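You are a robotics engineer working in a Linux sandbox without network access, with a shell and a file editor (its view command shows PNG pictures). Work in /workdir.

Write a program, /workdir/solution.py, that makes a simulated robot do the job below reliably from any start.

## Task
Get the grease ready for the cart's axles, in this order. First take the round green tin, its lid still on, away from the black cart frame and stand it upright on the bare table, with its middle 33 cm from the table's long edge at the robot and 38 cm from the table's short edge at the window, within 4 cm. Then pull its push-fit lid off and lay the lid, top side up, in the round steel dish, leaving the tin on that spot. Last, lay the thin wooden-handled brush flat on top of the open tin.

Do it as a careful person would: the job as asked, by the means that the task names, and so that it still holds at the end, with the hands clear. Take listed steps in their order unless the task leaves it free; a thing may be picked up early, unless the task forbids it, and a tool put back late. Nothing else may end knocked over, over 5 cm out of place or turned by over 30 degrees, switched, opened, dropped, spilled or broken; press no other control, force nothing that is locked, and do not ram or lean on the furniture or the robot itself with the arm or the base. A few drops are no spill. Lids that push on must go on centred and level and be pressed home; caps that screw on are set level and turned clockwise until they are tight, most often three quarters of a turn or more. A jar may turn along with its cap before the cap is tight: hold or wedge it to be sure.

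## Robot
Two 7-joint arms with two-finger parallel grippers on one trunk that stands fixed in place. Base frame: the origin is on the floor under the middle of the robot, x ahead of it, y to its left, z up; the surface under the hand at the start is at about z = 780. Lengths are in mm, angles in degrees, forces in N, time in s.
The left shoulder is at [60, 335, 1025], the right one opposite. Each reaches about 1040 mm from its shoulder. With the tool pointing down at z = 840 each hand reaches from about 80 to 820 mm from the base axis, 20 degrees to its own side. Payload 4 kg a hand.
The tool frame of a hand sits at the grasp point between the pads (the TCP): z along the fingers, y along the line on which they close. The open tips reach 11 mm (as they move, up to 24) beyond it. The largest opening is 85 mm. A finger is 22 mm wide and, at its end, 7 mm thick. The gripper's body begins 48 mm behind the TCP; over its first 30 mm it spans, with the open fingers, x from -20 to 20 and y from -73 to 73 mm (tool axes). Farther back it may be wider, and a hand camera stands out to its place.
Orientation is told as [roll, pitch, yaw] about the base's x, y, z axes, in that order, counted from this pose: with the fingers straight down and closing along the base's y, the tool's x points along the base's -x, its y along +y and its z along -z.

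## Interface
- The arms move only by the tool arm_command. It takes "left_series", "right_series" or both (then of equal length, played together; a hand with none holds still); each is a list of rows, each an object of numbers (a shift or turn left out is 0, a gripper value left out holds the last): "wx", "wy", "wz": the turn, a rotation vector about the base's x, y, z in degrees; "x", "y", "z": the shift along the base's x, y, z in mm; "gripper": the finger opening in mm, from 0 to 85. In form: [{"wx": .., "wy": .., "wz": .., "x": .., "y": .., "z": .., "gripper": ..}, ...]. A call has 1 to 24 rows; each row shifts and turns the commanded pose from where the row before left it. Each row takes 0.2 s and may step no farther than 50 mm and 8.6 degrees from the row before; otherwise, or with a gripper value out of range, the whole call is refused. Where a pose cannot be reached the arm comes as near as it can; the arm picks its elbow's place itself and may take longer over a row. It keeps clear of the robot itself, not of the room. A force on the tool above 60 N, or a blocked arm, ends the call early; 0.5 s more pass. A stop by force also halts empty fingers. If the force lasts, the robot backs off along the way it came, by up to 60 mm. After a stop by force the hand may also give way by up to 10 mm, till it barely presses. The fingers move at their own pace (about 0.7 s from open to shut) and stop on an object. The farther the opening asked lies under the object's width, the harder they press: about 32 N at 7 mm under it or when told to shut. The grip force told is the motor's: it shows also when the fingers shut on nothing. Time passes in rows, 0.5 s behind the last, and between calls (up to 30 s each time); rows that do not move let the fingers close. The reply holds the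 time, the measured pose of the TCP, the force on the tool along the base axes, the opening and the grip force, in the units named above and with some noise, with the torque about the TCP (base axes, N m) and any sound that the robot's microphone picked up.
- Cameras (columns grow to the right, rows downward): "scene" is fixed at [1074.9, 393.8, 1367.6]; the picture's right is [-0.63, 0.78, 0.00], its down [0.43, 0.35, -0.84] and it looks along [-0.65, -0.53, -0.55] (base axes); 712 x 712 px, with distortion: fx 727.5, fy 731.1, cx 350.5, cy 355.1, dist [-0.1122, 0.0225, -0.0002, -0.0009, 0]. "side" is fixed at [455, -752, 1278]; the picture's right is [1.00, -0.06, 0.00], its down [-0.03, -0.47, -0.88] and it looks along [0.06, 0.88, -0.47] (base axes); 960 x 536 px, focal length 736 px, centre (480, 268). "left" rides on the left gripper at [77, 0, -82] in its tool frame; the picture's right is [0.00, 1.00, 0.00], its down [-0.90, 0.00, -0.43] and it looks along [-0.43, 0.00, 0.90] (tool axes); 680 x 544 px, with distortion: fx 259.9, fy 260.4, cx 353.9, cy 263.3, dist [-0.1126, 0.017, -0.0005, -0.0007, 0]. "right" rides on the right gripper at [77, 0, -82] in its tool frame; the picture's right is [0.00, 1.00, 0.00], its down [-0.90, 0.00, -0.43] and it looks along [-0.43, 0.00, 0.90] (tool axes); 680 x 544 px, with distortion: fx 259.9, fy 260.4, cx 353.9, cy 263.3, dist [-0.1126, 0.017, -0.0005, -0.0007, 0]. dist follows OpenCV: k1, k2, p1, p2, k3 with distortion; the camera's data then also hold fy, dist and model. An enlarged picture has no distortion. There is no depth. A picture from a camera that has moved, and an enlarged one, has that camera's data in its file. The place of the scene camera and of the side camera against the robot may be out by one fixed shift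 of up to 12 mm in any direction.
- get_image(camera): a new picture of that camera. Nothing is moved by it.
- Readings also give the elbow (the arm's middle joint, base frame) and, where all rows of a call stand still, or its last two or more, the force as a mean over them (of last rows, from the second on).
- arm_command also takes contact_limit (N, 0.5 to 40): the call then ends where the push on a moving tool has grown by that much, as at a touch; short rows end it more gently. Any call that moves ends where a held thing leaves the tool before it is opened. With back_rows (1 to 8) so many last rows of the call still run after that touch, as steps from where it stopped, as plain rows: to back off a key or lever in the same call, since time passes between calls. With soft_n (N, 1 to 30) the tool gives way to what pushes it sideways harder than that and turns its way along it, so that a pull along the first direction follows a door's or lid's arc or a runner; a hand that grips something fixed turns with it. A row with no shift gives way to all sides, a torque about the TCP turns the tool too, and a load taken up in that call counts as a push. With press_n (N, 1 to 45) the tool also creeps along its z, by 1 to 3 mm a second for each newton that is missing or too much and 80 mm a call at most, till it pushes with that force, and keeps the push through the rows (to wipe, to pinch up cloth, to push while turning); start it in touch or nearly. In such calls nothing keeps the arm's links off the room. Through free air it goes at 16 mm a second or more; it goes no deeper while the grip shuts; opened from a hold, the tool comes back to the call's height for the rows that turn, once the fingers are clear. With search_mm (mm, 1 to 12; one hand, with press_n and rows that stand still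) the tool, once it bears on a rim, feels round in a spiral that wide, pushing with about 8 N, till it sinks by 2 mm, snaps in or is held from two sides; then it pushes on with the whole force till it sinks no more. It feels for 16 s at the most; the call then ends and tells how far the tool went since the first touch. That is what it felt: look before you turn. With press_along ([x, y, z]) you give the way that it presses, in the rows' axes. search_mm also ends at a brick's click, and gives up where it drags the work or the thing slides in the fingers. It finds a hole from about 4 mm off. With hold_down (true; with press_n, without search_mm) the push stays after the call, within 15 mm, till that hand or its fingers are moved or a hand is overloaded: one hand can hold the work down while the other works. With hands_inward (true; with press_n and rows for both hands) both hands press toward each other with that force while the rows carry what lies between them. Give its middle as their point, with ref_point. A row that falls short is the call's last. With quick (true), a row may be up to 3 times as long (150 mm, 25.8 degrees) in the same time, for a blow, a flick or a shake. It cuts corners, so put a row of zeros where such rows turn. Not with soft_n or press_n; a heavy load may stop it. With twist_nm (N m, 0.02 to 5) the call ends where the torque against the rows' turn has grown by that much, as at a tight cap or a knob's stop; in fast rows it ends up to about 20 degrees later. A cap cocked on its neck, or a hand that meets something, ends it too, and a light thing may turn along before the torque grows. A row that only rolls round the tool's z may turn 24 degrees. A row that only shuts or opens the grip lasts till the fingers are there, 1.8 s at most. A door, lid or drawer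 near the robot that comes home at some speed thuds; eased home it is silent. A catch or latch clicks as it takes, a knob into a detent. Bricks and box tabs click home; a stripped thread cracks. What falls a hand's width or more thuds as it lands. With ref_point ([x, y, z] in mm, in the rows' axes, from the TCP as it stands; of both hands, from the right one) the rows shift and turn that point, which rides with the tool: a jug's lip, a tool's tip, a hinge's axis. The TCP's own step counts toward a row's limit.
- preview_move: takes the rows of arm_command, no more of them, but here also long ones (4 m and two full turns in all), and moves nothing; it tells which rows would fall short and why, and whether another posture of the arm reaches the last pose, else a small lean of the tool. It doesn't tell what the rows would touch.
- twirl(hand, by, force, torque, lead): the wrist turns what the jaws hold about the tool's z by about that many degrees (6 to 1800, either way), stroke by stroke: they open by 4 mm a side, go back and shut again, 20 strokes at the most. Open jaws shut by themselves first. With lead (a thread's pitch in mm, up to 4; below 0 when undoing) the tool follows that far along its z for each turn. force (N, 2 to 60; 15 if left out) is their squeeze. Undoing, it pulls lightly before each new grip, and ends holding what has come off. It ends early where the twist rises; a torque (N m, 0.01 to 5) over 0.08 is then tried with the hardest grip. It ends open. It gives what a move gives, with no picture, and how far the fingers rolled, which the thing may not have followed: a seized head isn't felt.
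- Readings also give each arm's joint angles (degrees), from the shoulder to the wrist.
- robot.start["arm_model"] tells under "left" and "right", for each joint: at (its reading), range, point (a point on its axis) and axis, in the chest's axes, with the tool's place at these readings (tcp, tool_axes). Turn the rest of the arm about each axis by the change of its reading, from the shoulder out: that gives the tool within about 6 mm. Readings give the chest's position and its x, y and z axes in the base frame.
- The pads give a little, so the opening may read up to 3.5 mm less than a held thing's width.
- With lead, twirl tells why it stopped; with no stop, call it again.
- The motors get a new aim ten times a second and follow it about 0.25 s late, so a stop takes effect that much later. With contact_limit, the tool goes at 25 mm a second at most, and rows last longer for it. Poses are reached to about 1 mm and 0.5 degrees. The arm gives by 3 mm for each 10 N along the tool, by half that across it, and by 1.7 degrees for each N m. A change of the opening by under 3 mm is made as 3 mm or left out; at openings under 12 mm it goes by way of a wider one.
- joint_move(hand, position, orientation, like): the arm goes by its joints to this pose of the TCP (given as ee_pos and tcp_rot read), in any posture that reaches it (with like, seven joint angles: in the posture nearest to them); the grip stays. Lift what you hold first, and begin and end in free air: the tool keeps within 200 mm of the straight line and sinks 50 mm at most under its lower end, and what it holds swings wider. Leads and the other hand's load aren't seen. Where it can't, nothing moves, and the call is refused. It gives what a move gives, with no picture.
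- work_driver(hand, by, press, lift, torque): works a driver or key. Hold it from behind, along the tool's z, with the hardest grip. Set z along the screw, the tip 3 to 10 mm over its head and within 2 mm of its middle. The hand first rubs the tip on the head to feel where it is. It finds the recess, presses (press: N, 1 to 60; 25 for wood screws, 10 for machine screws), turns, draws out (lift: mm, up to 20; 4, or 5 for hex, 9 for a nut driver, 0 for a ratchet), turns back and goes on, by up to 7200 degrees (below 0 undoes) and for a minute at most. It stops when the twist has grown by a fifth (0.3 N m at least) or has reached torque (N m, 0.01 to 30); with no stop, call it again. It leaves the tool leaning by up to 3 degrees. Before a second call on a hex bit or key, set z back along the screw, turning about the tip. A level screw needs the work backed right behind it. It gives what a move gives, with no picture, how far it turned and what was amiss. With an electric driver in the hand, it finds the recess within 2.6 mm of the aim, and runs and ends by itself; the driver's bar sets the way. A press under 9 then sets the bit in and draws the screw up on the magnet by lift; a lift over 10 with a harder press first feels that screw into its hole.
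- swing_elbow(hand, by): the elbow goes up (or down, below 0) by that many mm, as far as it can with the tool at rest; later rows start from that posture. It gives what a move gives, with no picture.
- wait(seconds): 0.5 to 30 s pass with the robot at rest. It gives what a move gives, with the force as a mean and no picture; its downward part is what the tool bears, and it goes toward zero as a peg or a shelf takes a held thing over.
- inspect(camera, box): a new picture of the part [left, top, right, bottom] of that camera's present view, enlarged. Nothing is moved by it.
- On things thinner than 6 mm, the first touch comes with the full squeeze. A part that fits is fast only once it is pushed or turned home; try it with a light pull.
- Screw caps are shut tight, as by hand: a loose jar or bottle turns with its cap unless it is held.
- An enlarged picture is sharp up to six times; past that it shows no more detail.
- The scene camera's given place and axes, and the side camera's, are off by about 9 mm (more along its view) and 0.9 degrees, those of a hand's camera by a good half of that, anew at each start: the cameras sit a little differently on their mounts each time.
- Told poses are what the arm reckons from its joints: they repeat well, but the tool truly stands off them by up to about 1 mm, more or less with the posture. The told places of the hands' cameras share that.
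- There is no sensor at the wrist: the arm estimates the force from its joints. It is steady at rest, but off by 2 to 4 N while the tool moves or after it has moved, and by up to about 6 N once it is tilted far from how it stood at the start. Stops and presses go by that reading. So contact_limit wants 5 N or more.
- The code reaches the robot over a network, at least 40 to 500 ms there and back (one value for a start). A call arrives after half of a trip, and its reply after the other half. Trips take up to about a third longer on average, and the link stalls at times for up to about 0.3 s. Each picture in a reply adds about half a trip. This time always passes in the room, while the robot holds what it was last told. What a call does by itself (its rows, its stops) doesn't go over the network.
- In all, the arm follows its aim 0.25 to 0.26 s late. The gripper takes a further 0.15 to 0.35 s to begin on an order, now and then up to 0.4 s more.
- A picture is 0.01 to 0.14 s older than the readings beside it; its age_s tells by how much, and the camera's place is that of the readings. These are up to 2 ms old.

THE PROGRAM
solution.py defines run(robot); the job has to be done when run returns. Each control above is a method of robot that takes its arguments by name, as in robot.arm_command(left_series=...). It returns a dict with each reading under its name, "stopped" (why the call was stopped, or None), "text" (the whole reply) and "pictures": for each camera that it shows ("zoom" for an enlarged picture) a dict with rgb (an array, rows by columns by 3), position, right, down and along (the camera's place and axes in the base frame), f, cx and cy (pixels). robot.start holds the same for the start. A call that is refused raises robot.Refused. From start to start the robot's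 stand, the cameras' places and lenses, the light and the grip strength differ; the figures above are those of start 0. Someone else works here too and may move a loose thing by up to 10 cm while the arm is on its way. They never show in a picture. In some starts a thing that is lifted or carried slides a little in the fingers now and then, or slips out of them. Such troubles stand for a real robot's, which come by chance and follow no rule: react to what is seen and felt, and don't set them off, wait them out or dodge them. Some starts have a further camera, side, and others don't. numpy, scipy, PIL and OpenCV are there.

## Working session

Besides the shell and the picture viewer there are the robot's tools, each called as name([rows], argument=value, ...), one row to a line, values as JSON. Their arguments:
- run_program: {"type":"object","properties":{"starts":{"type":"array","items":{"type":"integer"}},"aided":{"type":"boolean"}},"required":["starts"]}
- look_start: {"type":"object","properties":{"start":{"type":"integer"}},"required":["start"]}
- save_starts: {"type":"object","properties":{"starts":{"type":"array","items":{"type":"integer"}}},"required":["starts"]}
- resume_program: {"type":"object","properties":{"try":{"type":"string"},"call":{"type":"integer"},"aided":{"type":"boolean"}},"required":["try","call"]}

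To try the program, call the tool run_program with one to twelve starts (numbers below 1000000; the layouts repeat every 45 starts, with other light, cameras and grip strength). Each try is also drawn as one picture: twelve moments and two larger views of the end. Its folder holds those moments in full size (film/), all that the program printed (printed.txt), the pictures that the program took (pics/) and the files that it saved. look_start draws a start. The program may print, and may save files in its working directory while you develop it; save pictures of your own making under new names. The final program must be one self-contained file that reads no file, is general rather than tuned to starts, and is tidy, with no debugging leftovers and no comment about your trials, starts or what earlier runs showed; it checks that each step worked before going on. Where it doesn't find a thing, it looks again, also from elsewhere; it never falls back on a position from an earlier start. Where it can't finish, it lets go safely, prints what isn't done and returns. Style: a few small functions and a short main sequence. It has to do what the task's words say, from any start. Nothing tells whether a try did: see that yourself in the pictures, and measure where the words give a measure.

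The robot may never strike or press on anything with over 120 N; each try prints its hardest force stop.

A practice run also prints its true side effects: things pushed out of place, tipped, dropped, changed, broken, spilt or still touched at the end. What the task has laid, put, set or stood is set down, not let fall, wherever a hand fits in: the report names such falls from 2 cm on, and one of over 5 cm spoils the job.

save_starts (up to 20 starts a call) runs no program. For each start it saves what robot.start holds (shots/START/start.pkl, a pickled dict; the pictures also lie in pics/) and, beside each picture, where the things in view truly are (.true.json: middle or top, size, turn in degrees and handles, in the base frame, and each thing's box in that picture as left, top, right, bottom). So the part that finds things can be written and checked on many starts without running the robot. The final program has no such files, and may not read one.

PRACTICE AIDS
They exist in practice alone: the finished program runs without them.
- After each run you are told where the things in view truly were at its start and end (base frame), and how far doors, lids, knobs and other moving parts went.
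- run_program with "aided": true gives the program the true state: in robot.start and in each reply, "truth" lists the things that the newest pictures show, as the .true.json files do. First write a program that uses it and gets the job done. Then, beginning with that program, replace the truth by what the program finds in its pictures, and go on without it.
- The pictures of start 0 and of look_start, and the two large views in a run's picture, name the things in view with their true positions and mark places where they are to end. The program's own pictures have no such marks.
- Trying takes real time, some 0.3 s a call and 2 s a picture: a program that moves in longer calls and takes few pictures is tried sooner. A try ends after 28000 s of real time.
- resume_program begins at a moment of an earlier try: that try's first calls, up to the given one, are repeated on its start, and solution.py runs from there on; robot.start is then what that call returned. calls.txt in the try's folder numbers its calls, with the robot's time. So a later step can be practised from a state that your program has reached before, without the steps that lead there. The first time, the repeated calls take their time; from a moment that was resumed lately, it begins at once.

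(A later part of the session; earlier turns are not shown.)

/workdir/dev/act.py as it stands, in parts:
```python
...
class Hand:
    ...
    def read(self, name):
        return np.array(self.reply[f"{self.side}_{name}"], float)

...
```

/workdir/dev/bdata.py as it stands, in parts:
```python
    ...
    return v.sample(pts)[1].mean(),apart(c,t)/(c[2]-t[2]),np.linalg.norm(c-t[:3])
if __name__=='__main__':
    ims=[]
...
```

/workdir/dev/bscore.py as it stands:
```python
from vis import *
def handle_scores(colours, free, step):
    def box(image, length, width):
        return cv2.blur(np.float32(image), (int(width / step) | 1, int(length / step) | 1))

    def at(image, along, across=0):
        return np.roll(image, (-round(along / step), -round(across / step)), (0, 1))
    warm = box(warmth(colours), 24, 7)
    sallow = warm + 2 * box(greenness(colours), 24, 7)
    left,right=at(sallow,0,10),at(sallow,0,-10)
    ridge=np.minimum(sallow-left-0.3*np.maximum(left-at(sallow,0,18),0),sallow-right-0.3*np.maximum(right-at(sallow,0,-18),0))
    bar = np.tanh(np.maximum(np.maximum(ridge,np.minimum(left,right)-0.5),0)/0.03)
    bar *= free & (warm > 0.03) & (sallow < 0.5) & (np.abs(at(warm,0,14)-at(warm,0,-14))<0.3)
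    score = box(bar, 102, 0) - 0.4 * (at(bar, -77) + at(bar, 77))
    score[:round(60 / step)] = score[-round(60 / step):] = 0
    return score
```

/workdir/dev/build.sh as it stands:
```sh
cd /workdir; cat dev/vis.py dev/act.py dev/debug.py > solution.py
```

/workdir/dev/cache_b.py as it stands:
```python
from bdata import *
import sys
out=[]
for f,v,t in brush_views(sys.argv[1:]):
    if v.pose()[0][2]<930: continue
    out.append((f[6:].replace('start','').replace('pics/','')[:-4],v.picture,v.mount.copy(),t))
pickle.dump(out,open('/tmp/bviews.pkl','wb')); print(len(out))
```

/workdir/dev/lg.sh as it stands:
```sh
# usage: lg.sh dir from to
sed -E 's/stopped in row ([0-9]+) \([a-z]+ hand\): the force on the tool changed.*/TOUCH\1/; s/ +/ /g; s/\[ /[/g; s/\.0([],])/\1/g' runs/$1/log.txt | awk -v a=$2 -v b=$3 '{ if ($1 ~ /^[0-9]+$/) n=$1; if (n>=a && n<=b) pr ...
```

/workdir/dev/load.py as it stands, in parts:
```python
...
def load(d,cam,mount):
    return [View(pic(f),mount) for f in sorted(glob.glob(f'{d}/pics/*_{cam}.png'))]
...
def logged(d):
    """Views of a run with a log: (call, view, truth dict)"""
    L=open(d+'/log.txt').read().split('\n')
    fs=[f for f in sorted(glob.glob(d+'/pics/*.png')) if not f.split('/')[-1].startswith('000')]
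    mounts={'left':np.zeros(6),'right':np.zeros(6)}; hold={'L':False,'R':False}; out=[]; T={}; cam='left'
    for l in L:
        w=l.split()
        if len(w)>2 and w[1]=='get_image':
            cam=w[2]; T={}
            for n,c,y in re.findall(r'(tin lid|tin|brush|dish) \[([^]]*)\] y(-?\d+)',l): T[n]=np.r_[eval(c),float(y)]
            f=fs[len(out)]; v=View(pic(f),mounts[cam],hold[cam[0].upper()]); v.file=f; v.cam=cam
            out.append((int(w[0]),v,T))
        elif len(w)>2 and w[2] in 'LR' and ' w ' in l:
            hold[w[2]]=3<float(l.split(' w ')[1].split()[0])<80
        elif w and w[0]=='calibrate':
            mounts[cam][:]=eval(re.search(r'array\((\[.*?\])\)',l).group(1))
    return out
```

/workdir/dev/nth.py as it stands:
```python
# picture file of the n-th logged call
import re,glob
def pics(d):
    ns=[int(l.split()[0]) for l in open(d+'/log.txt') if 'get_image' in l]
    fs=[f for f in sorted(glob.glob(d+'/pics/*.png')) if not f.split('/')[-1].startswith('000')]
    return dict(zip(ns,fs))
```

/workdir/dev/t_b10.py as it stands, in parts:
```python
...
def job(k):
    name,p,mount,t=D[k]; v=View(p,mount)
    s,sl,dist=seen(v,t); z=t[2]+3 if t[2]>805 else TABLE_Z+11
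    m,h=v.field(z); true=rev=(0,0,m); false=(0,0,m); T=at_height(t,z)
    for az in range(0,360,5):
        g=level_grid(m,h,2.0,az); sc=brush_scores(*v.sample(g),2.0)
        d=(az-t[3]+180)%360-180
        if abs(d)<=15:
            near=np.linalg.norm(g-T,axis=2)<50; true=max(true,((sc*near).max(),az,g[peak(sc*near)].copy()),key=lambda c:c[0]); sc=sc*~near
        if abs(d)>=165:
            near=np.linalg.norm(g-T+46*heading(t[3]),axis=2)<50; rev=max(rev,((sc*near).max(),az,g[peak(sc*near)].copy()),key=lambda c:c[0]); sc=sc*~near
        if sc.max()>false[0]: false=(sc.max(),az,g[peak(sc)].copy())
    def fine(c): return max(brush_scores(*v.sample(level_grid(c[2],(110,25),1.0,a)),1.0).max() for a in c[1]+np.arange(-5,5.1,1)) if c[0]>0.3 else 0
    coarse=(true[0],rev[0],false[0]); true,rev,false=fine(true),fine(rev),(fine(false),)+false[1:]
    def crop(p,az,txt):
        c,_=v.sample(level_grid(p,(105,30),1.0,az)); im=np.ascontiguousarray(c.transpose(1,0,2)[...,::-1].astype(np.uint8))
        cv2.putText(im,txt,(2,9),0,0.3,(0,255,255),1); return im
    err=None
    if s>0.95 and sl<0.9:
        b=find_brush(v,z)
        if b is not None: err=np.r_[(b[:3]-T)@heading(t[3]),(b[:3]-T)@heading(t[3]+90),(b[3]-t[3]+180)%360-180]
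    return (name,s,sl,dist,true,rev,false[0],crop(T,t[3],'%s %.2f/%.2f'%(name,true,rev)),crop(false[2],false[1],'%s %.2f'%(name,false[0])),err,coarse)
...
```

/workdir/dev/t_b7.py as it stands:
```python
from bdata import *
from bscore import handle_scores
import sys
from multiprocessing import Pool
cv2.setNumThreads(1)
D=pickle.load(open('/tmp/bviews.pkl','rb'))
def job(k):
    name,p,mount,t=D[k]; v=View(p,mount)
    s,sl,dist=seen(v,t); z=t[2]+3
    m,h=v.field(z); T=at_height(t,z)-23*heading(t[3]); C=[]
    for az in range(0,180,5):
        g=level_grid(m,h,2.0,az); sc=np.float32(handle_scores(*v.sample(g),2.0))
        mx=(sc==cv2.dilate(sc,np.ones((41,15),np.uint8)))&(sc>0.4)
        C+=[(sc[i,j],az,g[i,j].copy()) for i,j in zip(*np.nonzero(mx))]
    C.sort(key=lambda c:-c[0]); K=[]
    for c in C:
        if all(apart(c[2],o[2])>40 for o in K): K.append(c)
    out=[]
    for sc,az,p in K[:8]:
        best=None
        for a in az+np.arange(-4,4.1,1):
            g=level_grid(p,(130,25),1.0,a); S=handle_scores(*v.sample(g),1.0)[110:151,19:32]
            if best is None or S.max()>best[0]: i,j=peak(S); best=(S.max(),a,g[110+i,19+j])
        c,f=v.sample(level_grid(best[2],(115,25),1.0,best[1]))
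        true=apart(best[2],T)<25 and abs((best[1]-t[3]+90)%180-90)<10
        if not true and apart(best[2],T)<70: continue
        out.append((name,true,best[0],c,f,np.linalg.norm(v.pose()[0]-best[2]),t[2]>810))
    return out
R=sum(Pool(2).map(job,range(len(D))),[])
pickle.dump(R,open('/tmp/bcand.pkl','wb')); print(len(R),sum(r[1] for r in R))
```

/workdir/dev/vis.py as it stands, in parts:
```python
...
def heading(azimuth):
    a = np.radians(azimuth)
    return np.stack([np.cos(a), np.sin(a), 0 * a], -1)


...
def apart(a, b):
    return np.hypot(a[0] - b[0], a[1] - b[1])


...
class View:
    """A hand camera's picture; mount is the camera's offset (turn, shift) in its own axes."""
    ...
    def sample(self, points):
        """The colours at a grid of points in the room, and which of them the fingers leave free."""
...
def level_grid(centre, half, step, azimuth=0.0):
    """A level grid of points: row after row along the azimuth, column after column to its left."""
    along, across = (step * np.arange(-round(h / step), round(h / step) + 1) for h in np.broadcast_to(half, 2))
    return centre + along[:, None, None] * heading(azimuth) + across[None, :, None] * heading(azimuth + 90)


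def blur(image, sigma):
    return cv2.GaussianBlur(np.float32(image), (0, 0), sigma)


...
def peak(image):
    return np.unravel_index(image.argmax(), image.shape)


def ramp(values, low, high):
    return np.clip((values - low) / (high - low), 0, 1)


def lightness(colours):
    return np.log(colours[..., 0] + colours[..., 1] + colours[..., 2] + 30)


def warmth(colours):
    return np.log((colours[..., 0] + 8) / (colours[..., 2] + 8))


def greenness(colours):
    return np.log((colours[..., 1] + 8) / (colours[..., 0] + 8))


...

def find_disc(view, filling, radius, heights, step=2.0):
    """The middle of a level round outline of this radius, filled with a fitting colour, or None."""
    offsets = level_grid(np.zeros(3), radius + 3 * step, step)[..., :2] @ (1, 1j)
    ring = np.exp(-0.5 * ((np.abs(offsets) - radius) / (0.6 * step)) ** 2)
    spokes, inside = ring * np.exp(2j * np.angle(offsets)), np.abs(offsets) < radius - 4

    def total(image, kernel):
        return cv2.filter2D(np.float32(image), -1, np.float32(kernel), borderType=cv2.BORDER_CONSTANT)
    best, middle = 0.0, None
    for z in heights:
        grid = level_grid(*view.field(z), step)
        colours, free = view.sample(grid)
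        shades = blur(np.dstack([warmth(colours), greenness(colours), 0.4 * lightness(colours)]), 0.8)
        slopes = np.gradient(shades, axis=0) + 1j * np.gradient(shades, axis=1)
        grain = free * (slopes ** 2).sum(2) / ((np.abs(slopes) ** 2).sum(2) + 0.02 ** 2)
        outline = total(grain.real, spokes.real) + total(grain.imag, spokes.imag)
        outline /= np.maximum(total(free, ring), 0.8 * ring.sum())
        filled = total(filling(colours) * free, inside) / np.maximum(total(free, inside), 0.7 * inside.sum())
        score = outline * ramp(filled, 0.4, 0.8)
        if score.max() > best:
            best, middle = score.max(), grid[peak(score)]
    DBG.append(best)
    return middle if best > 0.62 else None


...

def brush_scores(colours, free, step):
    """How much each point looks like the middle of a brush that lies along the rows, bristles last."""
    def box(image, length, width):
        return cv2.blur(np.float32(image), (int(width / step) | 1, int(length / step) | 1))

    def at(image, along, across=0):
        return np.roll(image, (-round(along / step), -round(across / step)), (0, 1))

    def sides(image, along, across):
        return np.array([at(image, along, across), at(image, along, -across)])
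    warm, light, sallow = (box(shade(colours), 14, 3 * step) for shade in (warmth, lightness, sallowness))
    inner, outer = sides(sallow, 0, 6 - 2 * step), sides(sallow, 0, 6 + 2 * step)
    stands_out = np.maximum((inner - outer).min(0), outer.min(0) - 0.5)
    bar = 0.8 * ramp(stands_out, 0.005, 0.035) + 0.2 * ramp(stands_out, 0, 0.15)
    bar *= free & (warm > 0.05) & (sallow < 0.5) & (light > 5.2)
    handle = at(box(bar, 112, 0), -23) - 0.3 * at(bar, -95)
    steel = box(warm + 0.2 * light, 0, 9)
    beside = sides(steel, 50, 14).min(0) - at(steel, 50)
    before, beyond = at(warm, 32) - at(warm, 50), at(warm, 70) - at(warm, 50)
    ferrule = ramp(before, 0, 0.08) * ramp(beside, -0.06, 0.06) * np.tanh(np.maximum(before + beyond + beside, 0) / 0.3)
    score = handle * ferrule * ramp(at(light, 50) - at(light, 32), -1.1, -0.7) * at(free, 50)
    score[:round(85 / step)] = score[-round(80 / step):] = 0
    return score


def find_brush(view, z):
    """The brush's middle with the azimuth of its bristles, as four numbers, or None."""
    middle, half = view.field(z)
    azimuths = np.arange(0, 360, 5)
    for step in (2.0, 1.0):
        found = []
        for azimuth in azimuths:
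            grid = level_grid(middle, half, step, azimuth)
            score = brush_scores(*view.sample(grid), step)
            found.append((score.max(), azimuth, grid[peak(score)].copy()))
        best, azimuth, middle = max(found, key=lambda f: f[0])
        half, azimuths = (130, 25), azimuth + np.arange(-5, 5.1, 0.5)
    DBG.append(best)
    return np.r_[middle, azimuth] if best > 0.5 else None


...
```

View /workdir/t1.png

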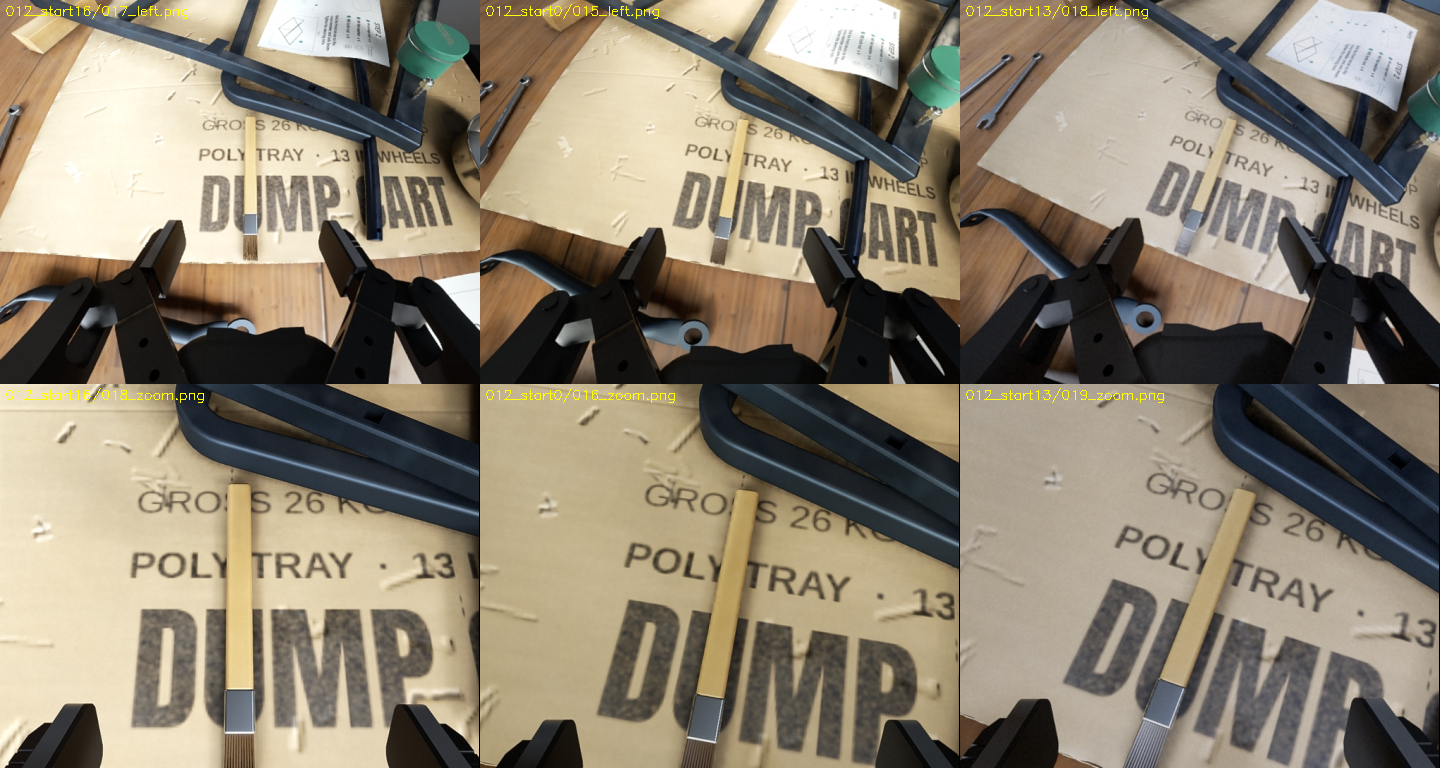

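```bash
cd /workdir && export OMP_NUM_THREADS=1 OPENBLAS_NUM_THREADS=1 && sed -i "s/if not f.split('\/')\[-1\].startswith('000')\]/if not f.split('\/')[-1].startswith('000') and 'zoom' not in f]/" dev/load.py dev/nth.py && grep -c zoom dev/load.py dev/nth.py && python3 dev/cache_b.py '012*' '008_start1[0-6]' '008_start[04]' '010_start[39]' '011_start6' && python3 - <<'E'
s=open('dev/vis.py').read()
s=s.replace('''def find_disc(view, filling''','''def edge_grain(colours):
    """The edges in a grid of colours, as complex numbers: near 1 across the rows' way, near -1 along it."""
    shades = blur(np.dstack([warmth(colours), greenness(colours), 0.4 * lightness(colours)]), 0.8)
    slopes = np.gradient(shades, axis=0) + 1j * np.gradient(shades, axis=1)
    return (slopes ** 2).sum(2) / ((np.abs(slopes) ** 2).sum(2) + 0.02 ** 2)


def find_disc(view, filling''')
a=s.index("        shades = blur(np.dstack([warmth(colours), greenness(colours), 0.4 * lightness(colours)]), 0.8)\n        slopes"); b=s.index("        outline = total(")
s=s[:a]+"        grain = free * edge_grain(colours)\n"+s[b:]
a=s.index("    warm, light, sallow = (box("); b=s.index("    score[:round(85 / step)]")
s=s[:a]+'''    warm, light, sallow = (box(shade(colours), 14, 9) for shade in (warmth, lightness, sallowness))
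    flanks = sides(sallow, 0, 11)
    stands_out = np.maximum(sallow - flanks.max(0), flanks.min(0) - 0.5)
    bar = 0.8 * ramp(stands_out, 0.005, 0.04) + 0.2 * ramp(stands_out, 0, 0.2)
    bar *= free & (warm > 0.05) & (sallow < 0.5) & (light > 5.2)
    handle = at(box(bar, 112, 0), -23) - 0.3 * at(bar, -95)
    score = handle * ramp(at(warm, 32) - at(warm, 50), 0, 0.15) * at(free, 50)
'''+s[b:]
open('dev/vis.py','w').write(s)
t=open('dev/t_b7.py').read()
t=t.replace("from bscore import handle_scores\n","").replace("handle_scores","brush_scores").replace("range(0,180,5)","range(0,360,5)").replace("-23*heading(t[3])","")
t=t.replace("if all(apart(c[2],o[2])>40 for o in K)","if all(apart(c[2],o[2])>40 or abs((c[1]-o[1]+180)%360-180)>60 for o in K)").replace("K[:8]","K[:6]")
t=t.replace("""true=apart(best[2],T)<25 and abs((best[1]-t[3]+90)%180-90)<10
        if not true and apart(best[2],T)<70: continue""","""d=abs((best[1]-t[3]+180)%360-180); true=apart(best[2],T)<15 and d<10
        if not true and apart(best[2],T)<70 and d<20: continue""").replace("t[2]>810))","t[2]>810,d>160 and apart(best[2],T)<90))")
open('dev/t_b7.py','w').write(t)
E
time timeout 570 python3 dev/t_b7.py
```

```text
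dev/load.py:1
dev/nth.py:1
231
1129 139
real	1m27.385s
user	2m50.965s
sys	0m0.974s
```

```bash
cd /workdir && export OMP_NUM_THREADS=1 OPENBLAS_NUM_THREADS=1 && cat > dev/t_b8.py <<'E'
from load import *
np.set_printoptions(precision=2,suppress=True,linewidth=220,floatmode='fixed')
R=pickle.load(open('/tmp/bcand.pkl','rb'))
def feats(c,fr):
    W,L=warmth(c),lightness(c); Y=W+2*greenness(c); G=edge_grain(c).real*fr
    def m(F,a,b,x=0,h=4): return F[115+a:116+b,25+x-h:26+x+h].mean()
    f=m(W,43,57)
    return dict(con=m(Y,-78,32)-max(m(Y,-78,32,11,3),m(Y,-78,32,-11,3)),
      hs=min(-m(G,-80,35,6,1),-m(G,-80,35,-6,1)),hs2=(-m(G,-80,35,6,1)-m(G,-80,35,-6,1))/2,
      fs=min(-m(G,43,57,8,1),-m(G,43,57,-8,1)),hd=min(-m(G,43,82,7,1),-m(G,43,82,-7,1)),hd2=(-m(G,43,82,7,1)-m(G,43,82,-7,1))/2,
      x40=m(G,39,41),x60=m(G,59,61),xe=m(G,-87,-84),
      before=m(W,25,38)-f,beside=min(m(W,43,57,14),m(W,43,57,-14))-f,beyond=m(W,64,78)-f,dL=m(L,43,57)-m(L,25,38),Y=m(Y,-78,32),W=m(W,-78,32),L=m(L,-78,32))
F=[feats(r[3],r[4]) for r in R]; T=np.array([r[1] for r in R]); S=np.array([r[2] for r in R]); tin=np.array([r[6] for r in R]); D=np.array([r[5] for r in R]); rev=np.array([r[7] for r in R])
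X={k:np.array([f[k] for f in F]) for k in F[0]}; X['S']=S
if __name__=='__main__':
  ms=[T&(D<260),T&(D>=260)&(D<400),rev,~T&~rev&(S>0.55)]; print([m.sum() for m in ms])
  for k in X: print('%6s'%k,np.percentile(X[k][ms[0]],[0,5,50]),np.percentile(X[k][ms[1]],[0,5,50]),'| rev',np.percentile(X[k][ms[2]],[50,95,100]),'false',np.percentile(X[k][ms[3]],[50,95,100]))
E
python3 dev/t_b8.py
```

```text
[np.int64(76), np.int64(47), np.int64(179), np.int64(186)]
   con [-0.51  0.04  0.12] [0.04 0.05 0.09] | rev [0.09 0.16 0.22] false [0.04 0.07 0.11]
    hs [0.06 0.33 0.69] [0.02 0.08 0.52] | rev [0.47 0.79 0.97] false [0.24 0.57 0.63]
   hs2 [0.34 0.52 0.76] [0.14 0.37 0.67] | rev [0.59 0.83 0.97] false [0.41 0.65 0.75]
    fs [-0.28  0.06  0.47] [-0.22 -0.10  0.47] | rev [-0.22  0.12  0.42] false [0.00 0.28 0.54]
    hd [-0.18 -0.06  0.31] [-0.29 -0.08  0.49] | rev [-0.20  0.20  0.55] false [0.00 0.15 0.39]
   hd2 [0.04 0.10 0.38] [0.06 0.14 0.56] | rev [-0.15  0.27  0.62] false [0.08 0.34 0.58]
   x40 [-0.60 -0.28  0.49] [-0.29  0.05  0.75] | rev [0.36 0.79 0.96] false [-0.39  0.50  0.89]
   x60 [-0.41 -0.26  0.18] [-0.53 -0.26  0.58] | rev [0.00 0.62 0.69] false [-0.31  0.44  0.82]
    xe [-0.33 -0.15  0.45] [-0.07  0.07  0.55] | rev [0.20 0.89 0.95] false [-0.10  0.16  0.73]
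before [0.14 0.20 0.38] [0.18 0.22 0.39] | rev [0.19 0.66 0.82] false [0.16 0.47 0.79]
beside [-0.49 -0.22  0.25] [-0.36 -0.04  0.20] | rev [-0.13  0.02  0.22] false [-0.32 -0.02  0.07]
beyond [0.01 0.08 0.52] [-0.16  0.02  0.39] | rev [-0.12  0.38  0.81] false [-0.07  0.42  0.84]
    dL [-0.93 -0.59 -0.19] [-0.66 -0.57 -0.31] | rev [-0.31  0.34  0.75] false [0.07 0.29 0.77]
     Y [0.06 0.09 0.17] [0.08 0.09 0.16] | rev [0.15 0.23 0.27] false [0.09 0.16 0.20]
     W [0.10 0.20 0.36] [0.16 0.21 0.39] | rev [0.39 0.61 0.75] false [0.62 0.98 1.08]
     L [5.75 5.83 6.28] [5.74 5.83 6.24] | rev [6.16 6.59 6.62] false [5.61 6.29 6.62]
     S [0.55 0.73 0.91] [0.61 0.81 0.88] | rev [0.87 0.94 1.00] false [0.62 0.84 0.88]
```

```bash
cd /workdir && export OMP_NUM_THREADS=1 OPENBLAS_NUM_THREADS=1 && cat > dev/t_b9.py <<'E'
from t_b8 import *
def crop(k,key):
    im=np.ascontiguousarray(R[k][3].transpose(1,0,2)[...,::-1].astype(np.uint8)); cv2.putText(im,'%s %s %.2f'%(R[k][0],key,X[key][k]),(2,9),0,0.3,(0,255,255),1)
    for x in (30,155,175,201): im[-6:,x]=(0,0,255)
    return im
ims=[]
for key in ('beside','x40','hd2','S','hs'): ims+=[crop(k,key) for k in np.argsort(X[key]) if T[k] and D[k]<260][:10]
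cv2.imwrite('t1.png',np.vstack([np.hstack(ims[i:i+5]) for i in range(0,len(ims),5)]))
E
python3 dev/t_b9.py
```

```text
(no output)
```

View /workdir/t1.png

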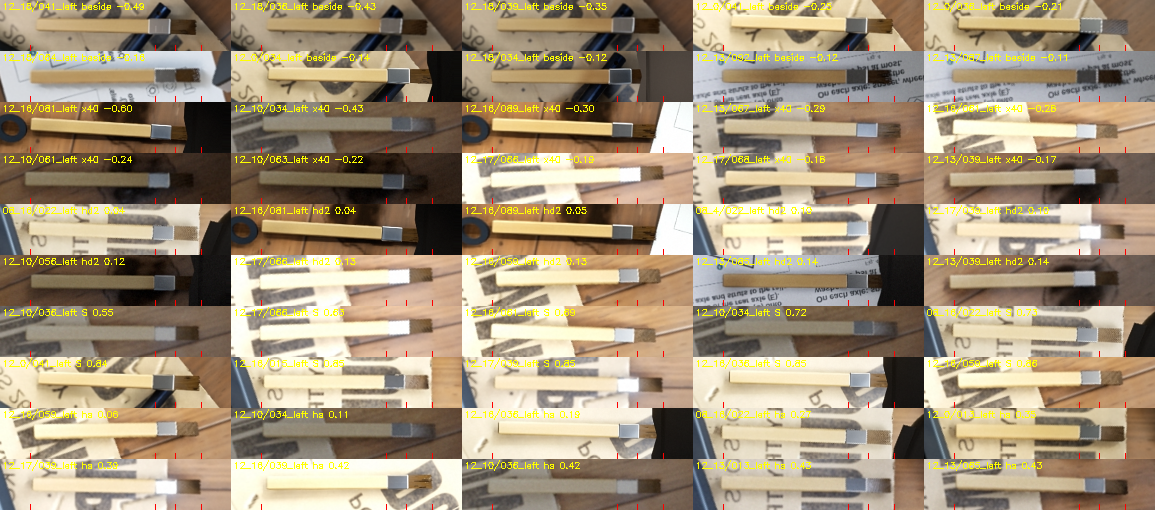

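```bash
cd /workdir && export OMP_NUM_THREADS=1 OPENBLAS_NUM_THREADS=1 && sed -i 's/d>160 and apart(best\[2\],T)<90))/d>160 and apart(best[2],T)<90,k,best[2],best[1],t))/' dev/t_b7.py && timeout 400 python3 dev/t_b7.py && cat > dev/t_b11.py <<'E'
from load import *
from multiprocessing import Pool
cv2.setNumThreads(1)
R=[r for r in pickle.load(open('/tmp/bcand.pkl','rb')) if r[2]>0.5 or r[1]]
V=pickle.load(open('/tmp/bviews.pkl','rb'))
def maps(colours,free,step=1.0):
    def box(image, length, width): return cv2.blur(np.float32(image), (int(width / step) | 1, int(length / step) | 1))
    def at(image, along, across=0): return np.roll(image, (-round(along / step), -round(across / step)), (0, 1))
    def sides(image, along, across): return np.array([at(image, along, across), at(image, along, -across)])
    warm, light, sallow = (box(shade(colours), 14, 9) for shade in (warmth, lightness, sallowness))
    flanks = sides(sallow, 0, 11)
    stands_out = np.maximum(sallow - flanks.max(0), flanks.min(0) - 0.5)
    bar = 0.8 * ramp(stands_out, 0.005, 0.04) + 0.2 * ramp(stands_out, 0, 0.2)
    bar *= free & (warm > 0.05) & (sallow < 0.5) & (light > 5.2)
    G=edge_grain(colours).real*free
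    X=box(G,2,11)
    return np.array([at(box(bar, 112, 0), -23) - 0.3 * at(bar, -95), at(warm, 32) - at(warm, 50), at(warm, 70) - at(warm, 50), sides(warm,50,14).min(0)-at(warm,50),
       -sides(box(G,120,2),-23,6).max(0), -sides(box(G,120,2),-23,6).mean(0), -sides(box(G,16,2),50,8).mean(0), -sides(box(G,16,2),50,8).max(0), -sides(box(G,20,2),73,6).mean(0), at(X,40), at(X,60), at(X,-85), at(light,50)-at(light,32)])
def job(r):
    v=View(V[r[8]][1],V[r[8]][2])
    return np.float16([maps(*v.sample(level_grid(r[9],(125,32),1.0,r[10]+a)))[:,125-14:125+15,32-5:32+6] for a in np.arange(-4,4.1,1)])
if __name__=='__main__':
    M=np.array(Pool(2).map(job,R)); np.save('/tmp/bmaps.npy',M); print(M.shape)
E
timeout 170 python3 dev/t_b11.py
```

```text
1129 139
(571, 9, 13, 29, 11)
```

```bash
cd /workdir && export OMP_NUM_THREADS=1 OPENBLAS_NUM_THREADS=1 && cat > dev/t_b12.py <<'E'
from load import *
np.set_printoptions(precision=2,suppress=True,linewidth=220,floatmode='fixed')
R=[r for r in pickle.load(open('/tmp/bcand.pkl','rb')) if r[2]>0.5 or r[1]]
M=np.float32(np.load('/tmp/bmaps.npy')).transpose(2,0,1,3,4)
bar,before,beyond,beside,hsmin,hs,fs,fsmin,bs,x40,x60,xe,dL=M
T=np.array([r[1] for r in R]); D=np.array([r[5] for r in R]); rev=np.array([r[7] for r in R]); vw=np.array([r[8] for r in R])
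def ev(title,S,show=False):
    s=S.reshape(len(S),-1).max(1)
    mr=[s[k]-max(s[(vw==vw[k])&~T],default=0) for k in np.flatnonzero(T&(D<400))]
    print('%22s'%title,'near',np.sort(s[T&(D<260)])[[0,1,2,4,8,38]],'far',np.sort(s[T&(D>260)&(D<400)])[[0,2,4,23]],'rev',np.sort(s[rev])[::-1][[0,2,8]],'false',np.sort(s[~rev&~T])[::-1][[0,2,8]],'margin',np.sort(mr)[[0,1,3]])
    if show:
        def crop(k):
            im=np.ascontiguousarray(R[k][3].transpose(1,0,2)[...,::-1].astype(np.uint8)); cv2.putText(im,'%s %.2f'%(R[k][0],s[k]),(2,9),0,0.3,(0,255,255),1); return im
        ims=[crop(k) for k in np.argsort(s) if T[k] and D[k]<400][:10]+[crop(k) for k in np.argsort(-s) if not T[k]][:10]
        cv2.imwrite('t1.png',np.vstack([np.hstack(ims[i:i+5]) for i in range(0,len(ims),5)]))
        E=[]
        for k in np.flatnonzero(T&(D<260)):
            a,i,j=peak(S[k]); az=R[k][10]+a-4; p=R[k][9]+(i-14)*heading(az)+(j-5)*heading(az+90); t=R[k][11]
            E.append([(p-t[:3])@heading(az),(p-t[:3])@heading(az+90),(az-t[3]+180)%360-180])
        print('err',np.mean(E,0),np.abs(E).max(0))
    return s
if __name__=='__main__':
    B=bar*ramp(before,0,0.12)
    ev('B',B)
    ev('B*hs',B*hs); ev('B*fs',B*fs); ev('B*(fs+x40+x60)',B*(fs+x40+x60)/3); ev('B*(2fs+x40+x60)',B*(2*fs+x40+x60)/4)
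    ev('B*(hs+fs+x40+x60+bs)',B*(hs+fs+x40+x60+bs)/5); ev('all',B*(hs+fs+x40+x60+bs+xe)/6)
    ev('B*min(fs,x40)',B*np.minimum(fs,x40)); ev('B*min3',B*np.minimum(np.minimum(fs,x40),hs))
    ev('B*r(hs)*r(fs)*r(x)',B*ramp(hs,0.2,0.6)*ramp(fs,0,0.5)*ramp(x40+x60,0,1))
    ev('(hs+2fs+x40+x60+bs)',B*(hs+2*fs+x40+x60+bs)/6*ramp(beyond,-0.15,0.05),True)
E
python3 dev/t_b12.py
```

```text
                     B near [0.56 0.69 0.72 0.77 0.85 0.91] far [0.61 0.80 0.84 0.88] rev [1.00 0.99 0.95] false [0.89 0.88 0.85] margin [-0.05 -0.03 -0.00]
                  B*hs near [0.35 0.43 0.44 0.47 0.53 0.71] far [0.24 0.30 0.37 0.64] rev [0.96 0.95 0.86] false [0.70 0.56 0.52] margin [-0.04 -0.03 -0.01]
                  B*fs near [0.43 0.44 0.45 0.48 0.53 0.71] far [0.34 0.44 0.50 0.63] rev [0.64 0.62 0.52] false [0.85 0.81 0.75] margin [0.09 0.10 0.12]
        B*(fs+x40+x60) near [0.38 0.39 0.40 0.41 0.46 0.71] far [0.40 0.46 0.49 0.68] rev [0.51 0.43 0.36] false [0.32 0.30 0.24] margin [0.02 0.03 0.11]
       B*(2fs+x40+x60) near [0.40 0.41 0.41 0.44 0.47 0.69] far [0.41 0.47 0.49 0.66] rev [0.50 0.44 0.26] false [0.33 0.32 0.29] margin [0.07 0.18 0.20]
  B*(hs+fs+x40+x60+bs) near [0.30 0.35 0.37 0.37 0.43 0.63] far [0.34 0.40 0.45 0.62] rev [0.51 0.45 0.36] false [0.29 0.28 0.27] margin [-0.03  0.01  0.09]
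                   all near [0.29 0.29 0.32 0.34 0.41 0.57] far [0.37 0.40 0.41 0.58] rev [0.56 0.51 0.40] false [0.23 0.22 0.21] margin [-0.06  0.01  0.06]
         B*min(fs,x40) near [0.17 0.30 0.32 0.40 0.46 0.65] far [0.34 0.44 0.48 0.60] rev [0.50 0.45 0.18] false [0.32 0.29 0.24] margin [0.04 0.06 0.24]
                B*min3 near [0.17 0.30 0.32 0.40 0.45 0.61] far [0.24 0.27 0.37 0.56] rev [0.50 0.45 0.18] false [0.30 0.28 0.24] margin [0.06 0.13 0.23]
    B*r(hs)*r(fs)*r(x) near [0.53 0.58 0.59 0.66 0.71 0.90] far [0.27 0.32 0.55 0.88] rev [0.94 0.79 0.18] false [0.51 0.47 0.33] margin [-0.05  0.05  0.15]
   (hs+2fs+x40+x60+bs) near [0.33 0.37 0.37 0.40 0.44 0.62] far [0.21 0.36 0.41 0.62] rev [0.36 0.27 0.24] false [0.33 0.31 0.28] margin [0.13 0.17 0.19]
err [-0.46  0.22 -0.14] [5.20 3.17 3.00]
```

View /workdir/t1.png

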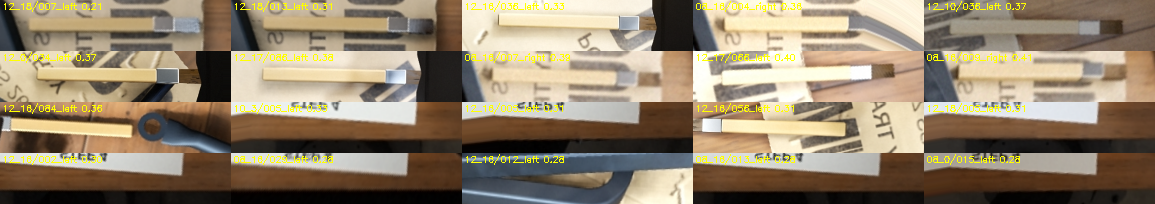

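```bash
cd /workdir && export OMP_NUM_THREADS=1 OPENBLAS_NUM_THREADS=1 && python3 - <<'E'
s=open('dev/vis.py').read()
a=s.index("    score = handle * ramp(at(warm, 32)"); b=s.index("    score[:round(85 / step)]")
s=s[:a]+'''    grain = free * edge_grain(colours).real
    ends = box(grain, 2, 11)
    ferrule = (at(ends, 40) + at(ends, 60)) / 4 - sides(box(grain, 16, 2), 50, 8).mean(0) / 2
    cooler = ramp(at(warm, 32) - at(warm, 50), 0, 0.12) * ramp(at(warm, 70) - at(warm, 50), -0.25, -0.05)
    score = handle * np.maximum(ferrule, 0) * cooler
'''+s[b:]
s=s.replace("    bar *= free & (warm > 0.05) & (sallow < 0.5) & (light > 5.2)","    bar *= free & (warm > 0.05) & (sallow < 0.5) & (light > 5.3)")
s=s.replace("ramp(stands_out, 0.005, 0.04)","ramp(stands_out, 0, 0.035)")
s=s.replace("if best > 0.5 else None","if best > 0.38 else None")
open('dev/vis.py','w').write(s)
t=open('dev/t_b10.py').read().replace("if c[0]>0.3 else 0","if c[0]>0.1 else 0")
open('dev/t_b10.py','w').write(t)
E
time timeout 575 python3 dev/t_b10.py
```

```text
231 views; well seen 89 true [0.27 0.41 0.52 0.62 0.69] margin over reversed [0.15 0.21 0.23 0.28 0.29 0.34 0.37 0.37]
coarse true [0.26 0.42 0.51 0.61 0.69] margin rev [0.16 0.21 0.24 0.26 0.35 0.35] margin false [0.00 0.01 0.03 0.13 0.20 0.23]
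near [0.42 0.44 0.53 0.56 0.61 0.61 0.61 0.63 0.64 0.64 0.65 0.65] false [0.27 0.27 0.27 0.28 0.29 0.30 0.30 0.31 0.31 0.32] rev [0.26 0.26 0.27 0.27 0.28 0.29]
near 45 of 45 err mean [-0.54 -0.09 -0.28] max [5.68 5.64 3.00]
far 41 of 44 err mean [ 1.06 -0.21 -0.66] max [19.92  5.28  5.00]
real	3m40.078s
user	6m35.868s
sys	0m37.791s
```

View /workdir/t1.png

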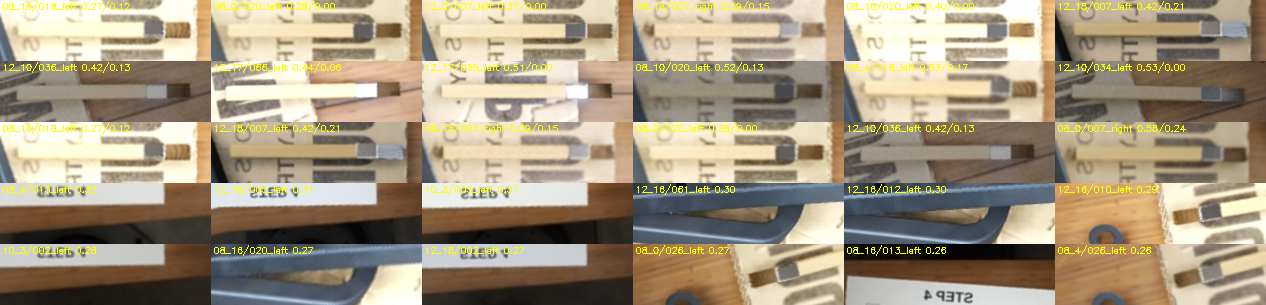

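```bash
cd /workdir && sh dev/lg.sh 011_start6 20 78 140 | grep -v "^ find_lid\|get_image" | cut -c1-130
```

```text
20 t40 R 2 [472.5 -239.9 902.5] [0.1 34.9 -109.9] F [0.3 1.3 -1. ] w 85.1 0.0
21 t43 R 9 feel [472.4 -239.3 857.1] [0. 35. -109.9] F [0.7 0.5 0.2] w 85.1 0.1
22 t45 R 3 [472.3 -239.5 857.6] [0. 34.9 -109.9] F [0.8 0.5 -0.1] w 74.4 30.5
23 t50 R 22 [612.3 190.6 832. ] [0. 34.9 -109.9] F [1.1 0.7 -2.8] w 74.4 31.4
24 t54 R 17 feel [612.8 191. 811.5] [0. 35. -109.9] F [-0.1 1.2 0.7] w 74.4 30.2 TOUCH15
25 t55 R 3 [612.8 191. 811.6] [0. 35. -109.9] F [-0.3 1.1 0.6] w 85.1 0.1
26 t56 R 3 [611.6 189.1 857.2] [0. 34.9 -109.9] F [0.6 1.8 -0.5] w 85.1 0.1
28 t58 R 2 [612.4 189.6 867.1] [0. 35. -109.9] F [-0.2 1.9 -0.4] w 85.1 0.0
 find_open_tin None ['0.37'] 0.1s
30 t61 R 6 [591.8 132.7 842.4] [0.3 65. -109.6] F [0. 2.7 -0.9] w 85.1 0.0
31 t64 R 9 feel [591.8 132.9 801.2] [0.2 65. -109.7] F [0.2 3. -0.8] w 85.1 0.1
33 t66 R 7 [607.8 175.2 797.3] [0.2 64.9 -109.7] F [0.6 3. -1.4] w 85.1 0.1
34 t68 R 3 [607.6 175.2 797.4] [0.3 64.9 -109.6] F [0. 2.6 -1.6] w 69.6 30.1
35 t70 L 8 [638.6 259.4 928.9] [0. -14.9 -110. ] F [-1.6 0.2 -0.5] w 85.1 0.0
36 t72 L 4 [616.8 202.4 851.2] [0. -14.9 -110. ] F [-1.3 -0.9 -0.3] w 85.1 0.2
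37 t74 L 6 feel [615.1 195.1 822.4] [0.1 -14.9 -110. ] F [-1.3 0.5 -0.9] w 85.1 0.0
38 t76 L 3 [615.4 195.2 822.6] [0.1 -14.9 -110. ] F [-0.8 0.4 -0.1] w 74.7 30.5
39 t77 L 1 [615.1 195.5 822.7] [0. -14.8 -109.9] F [-0.9 0.7 -5.1] w 74.7 31.1
39 t77 R 1 [607.5 175.5 797.4] [0.2 65.1 -109.7] F [-0.8 3.7 1.1] w 69.6 30.6
40 t78 L 1 [614.7 195.9 823.3] [0. -14.7 -109.8] F [0.9 1.7 -9.3] w 74.7 31.0
40 t78 R 1 [607.4 176.1 797.8] [0.4 65.4 -109.5] F [-0.8 2.1 5.5] w 69.6 30.6
41 t79 L 1 [615.1 195.6 823.2] [-0.1 -14.7 -109.7] F [1.1 1.1 -12.7] w 74.4 30.8
41 t79 R 1 [607.8 175.9 797.5] [0.6 65.6 -109.4] F [-1.9 2. 8.9] w 69.6 30.7
42 t80 L 1 [614.3 195.8 829.9] [0.1 -14.9 -110. ] F [-1.2 -1. -0.5] w 74.4 30.5 heard: pop
42 t80 R 1 [607.4 176. 796.8] [0.2 65.8 -109.7] F [-0.9 1.4 12.9] w 69.6 30.8 heard: pop
43 t82 L 1 [614.8 194.9 832.4] [0. -14.9 -109.9] F [-0.5 -1.9 0.1] w 74.4 30.7
43 t82 R 1 [607.5 176.1 796.8] [0.2 65.7 -109.6] F [-1.1 1.7 12.8] w 69.6 30.7
44 t83 R 2 [607.6 174.9 796.9] [0.2 65. -109.7] F [0.3 1.8 0.1] w 69.6 31.0
45 t85 L 7 [642.6 270.4 857. ] [0. -14.9 -110. ] F [-1.2 0.4 -0.4] w 74.4 31.1
46 t87 R 3 [607.6 174.9 797. ] [0.2 65. -109.7] F [0.4 2. -1. ] w 85.1 0.0
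47 t89 R 5 [588.8 123.7 799.9] [0.2 65. -109.7] F [1.3 2.9 -0.4] w 85.1 0.2
48 t94 R 20 [559.3 -330.4 999.4] [0. 25. -110.2] F [-0.8 1.2 -1.3] w 85.1 0.0
49 t98 L 17 [377.8 -113.9 885.5] [0. -14.9 -110. ] F [-1.9 0. -1. ] w 74.4 30.8
 find_dish [391.1 -80.4 830. ] ['0.79'] 0.1s
51 t100 L 7 [393. -76. 831.6] [0. -14.9 -110. ] F [-0.8 -1. 0.2] w 74.4 30.5
52 t103 L 16 feel [393.5 -76. 819.6] [0. -14.9 -110. ] F [-0.4 0. 3. ] w 74.4 30.8 TOUCH10
53 t105 L 3 [393.3 -75.9 819.6] [0. -14.9 -109.9] F [-0.4 -1.3 1.3] w 85.1 0.1
54 t107 L 6 [393.2 -75.4 909.4] [0. -14.9 -110. ] F [-1.3 -0.3 0.3] w 85.1 0.1
 find_dish [390.5 -80.3 830. ] ['0.90'] 0.1s
56 t113 L 23 [699. 70.9 980.3] [0. 24.8 119.9] F [-1.1 -1.3 -1.4] w 85.1 0.1
57 t115 L 5 [674.4 112.9 979.3] [0. 24.8 119.9] F [-0.8 -1.7 0. ] w 85.1 0.1
 find_brush [720.2 -69.2 791. 91. ] ['0.69'] 1.0s
59 t119 L 10 [719.7 2.2 872.3] [0.1 45. 90. ] F [-0.7 -2.2 -0.7] w 85.1 0.0
 find_brush [705.1 -207.5 791. 335. ] ['0.77'] 0.5s
61 t122 L 3 [719.8 2.3 872.3] [0.1 45. 90. ] F [-0.6 -2.1 -0.7] w 40.3 0.1
62 t123 L 3 [719.6 -61. 843.6] [0.1 45. 90. ] F [-0.8 -1.8 -0.6] w 40.3 0.0
63 t128 L 23 feel [720.7 -60.9 811.5] [0.1 45. 90. ] F [-0.3 -1.1 1.5] w 40.3 0.1 TOUCH20
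64 t129 L 2 [720.2 -60.9 812.6] [0.1 45. 90. ] F [-0.6 -0.8 0.3] w 40.3 0.1
65 t131 L 3 [720.3 -60.9 812.8] [0.1 45. 90. ] F [-0.7 -0.6 0.6] w 14.1 30.6
66 t133 L 4 [719.7 -60.7 861.7] [0.1 45. 90.1] F [-1.4 -0.9 0. ] w 14.1 30.9
67 t137 L 17 [575.7 287.8 867.7] [-0.1 44.8 109.6] F [-0.9 -1.4 -0.2] w 14.1 30.7
68 t138 L 2 [576.5 288.3 866.6] [-0.1 44.8 109.6] F [-1.3 -1.6 -0.1] w 14.1 31.4
 find_open_tin [613.6 191.5 814. ] ['0.87'] 0.1s
70 t141 L 10 [610.6 199.5 847.3] [-0.1 44.8 109.6] F [-1.4 -1. 0. ] w 14.1 30.7
71 t144 L 11 feel [610.9 199.5 841. ] [-0.1 44.9 109.6] F [-2.1 -0.3 5.9] w 14.1 31.4
72 t146 L 3 [610.8 199.6 841. ] [-0.1 44.9 109.6] F [-0.9 -1.1 0.1] w 34.0 0.0
73 t148 L 4 [610.7 199.7 878.2] [-0.1 44.9 109.6] F [-2. -1.9 0.2] w 34.0 0.1
74 t150 L 3 [610.8 199.9 877.9] [-0.1 44.9 109.6] F [-2. -1.8 0.1] w 85.1 0.1
75 t151 L 3 [588.2 260.2 904.8] [-0.1 44.9 109.6] F [-1.4 -2.6 -0.2] w 85.1 0.0
 find_brush [613.8 195.4 823. 108. ] ['0.98'] 0.6s
77 t158 L 24 [600.1 359.2 1020.5] [0.2 -15.2 -110.2] F [-0.8 -0.3 -0.3] w 85.1 0.0
78 t159 L 1 [600. 359.1 1020.2] [0.2 -15.1 -110.3] F [-0.9 -0.1 -0.4] w 85.1 0.0
```

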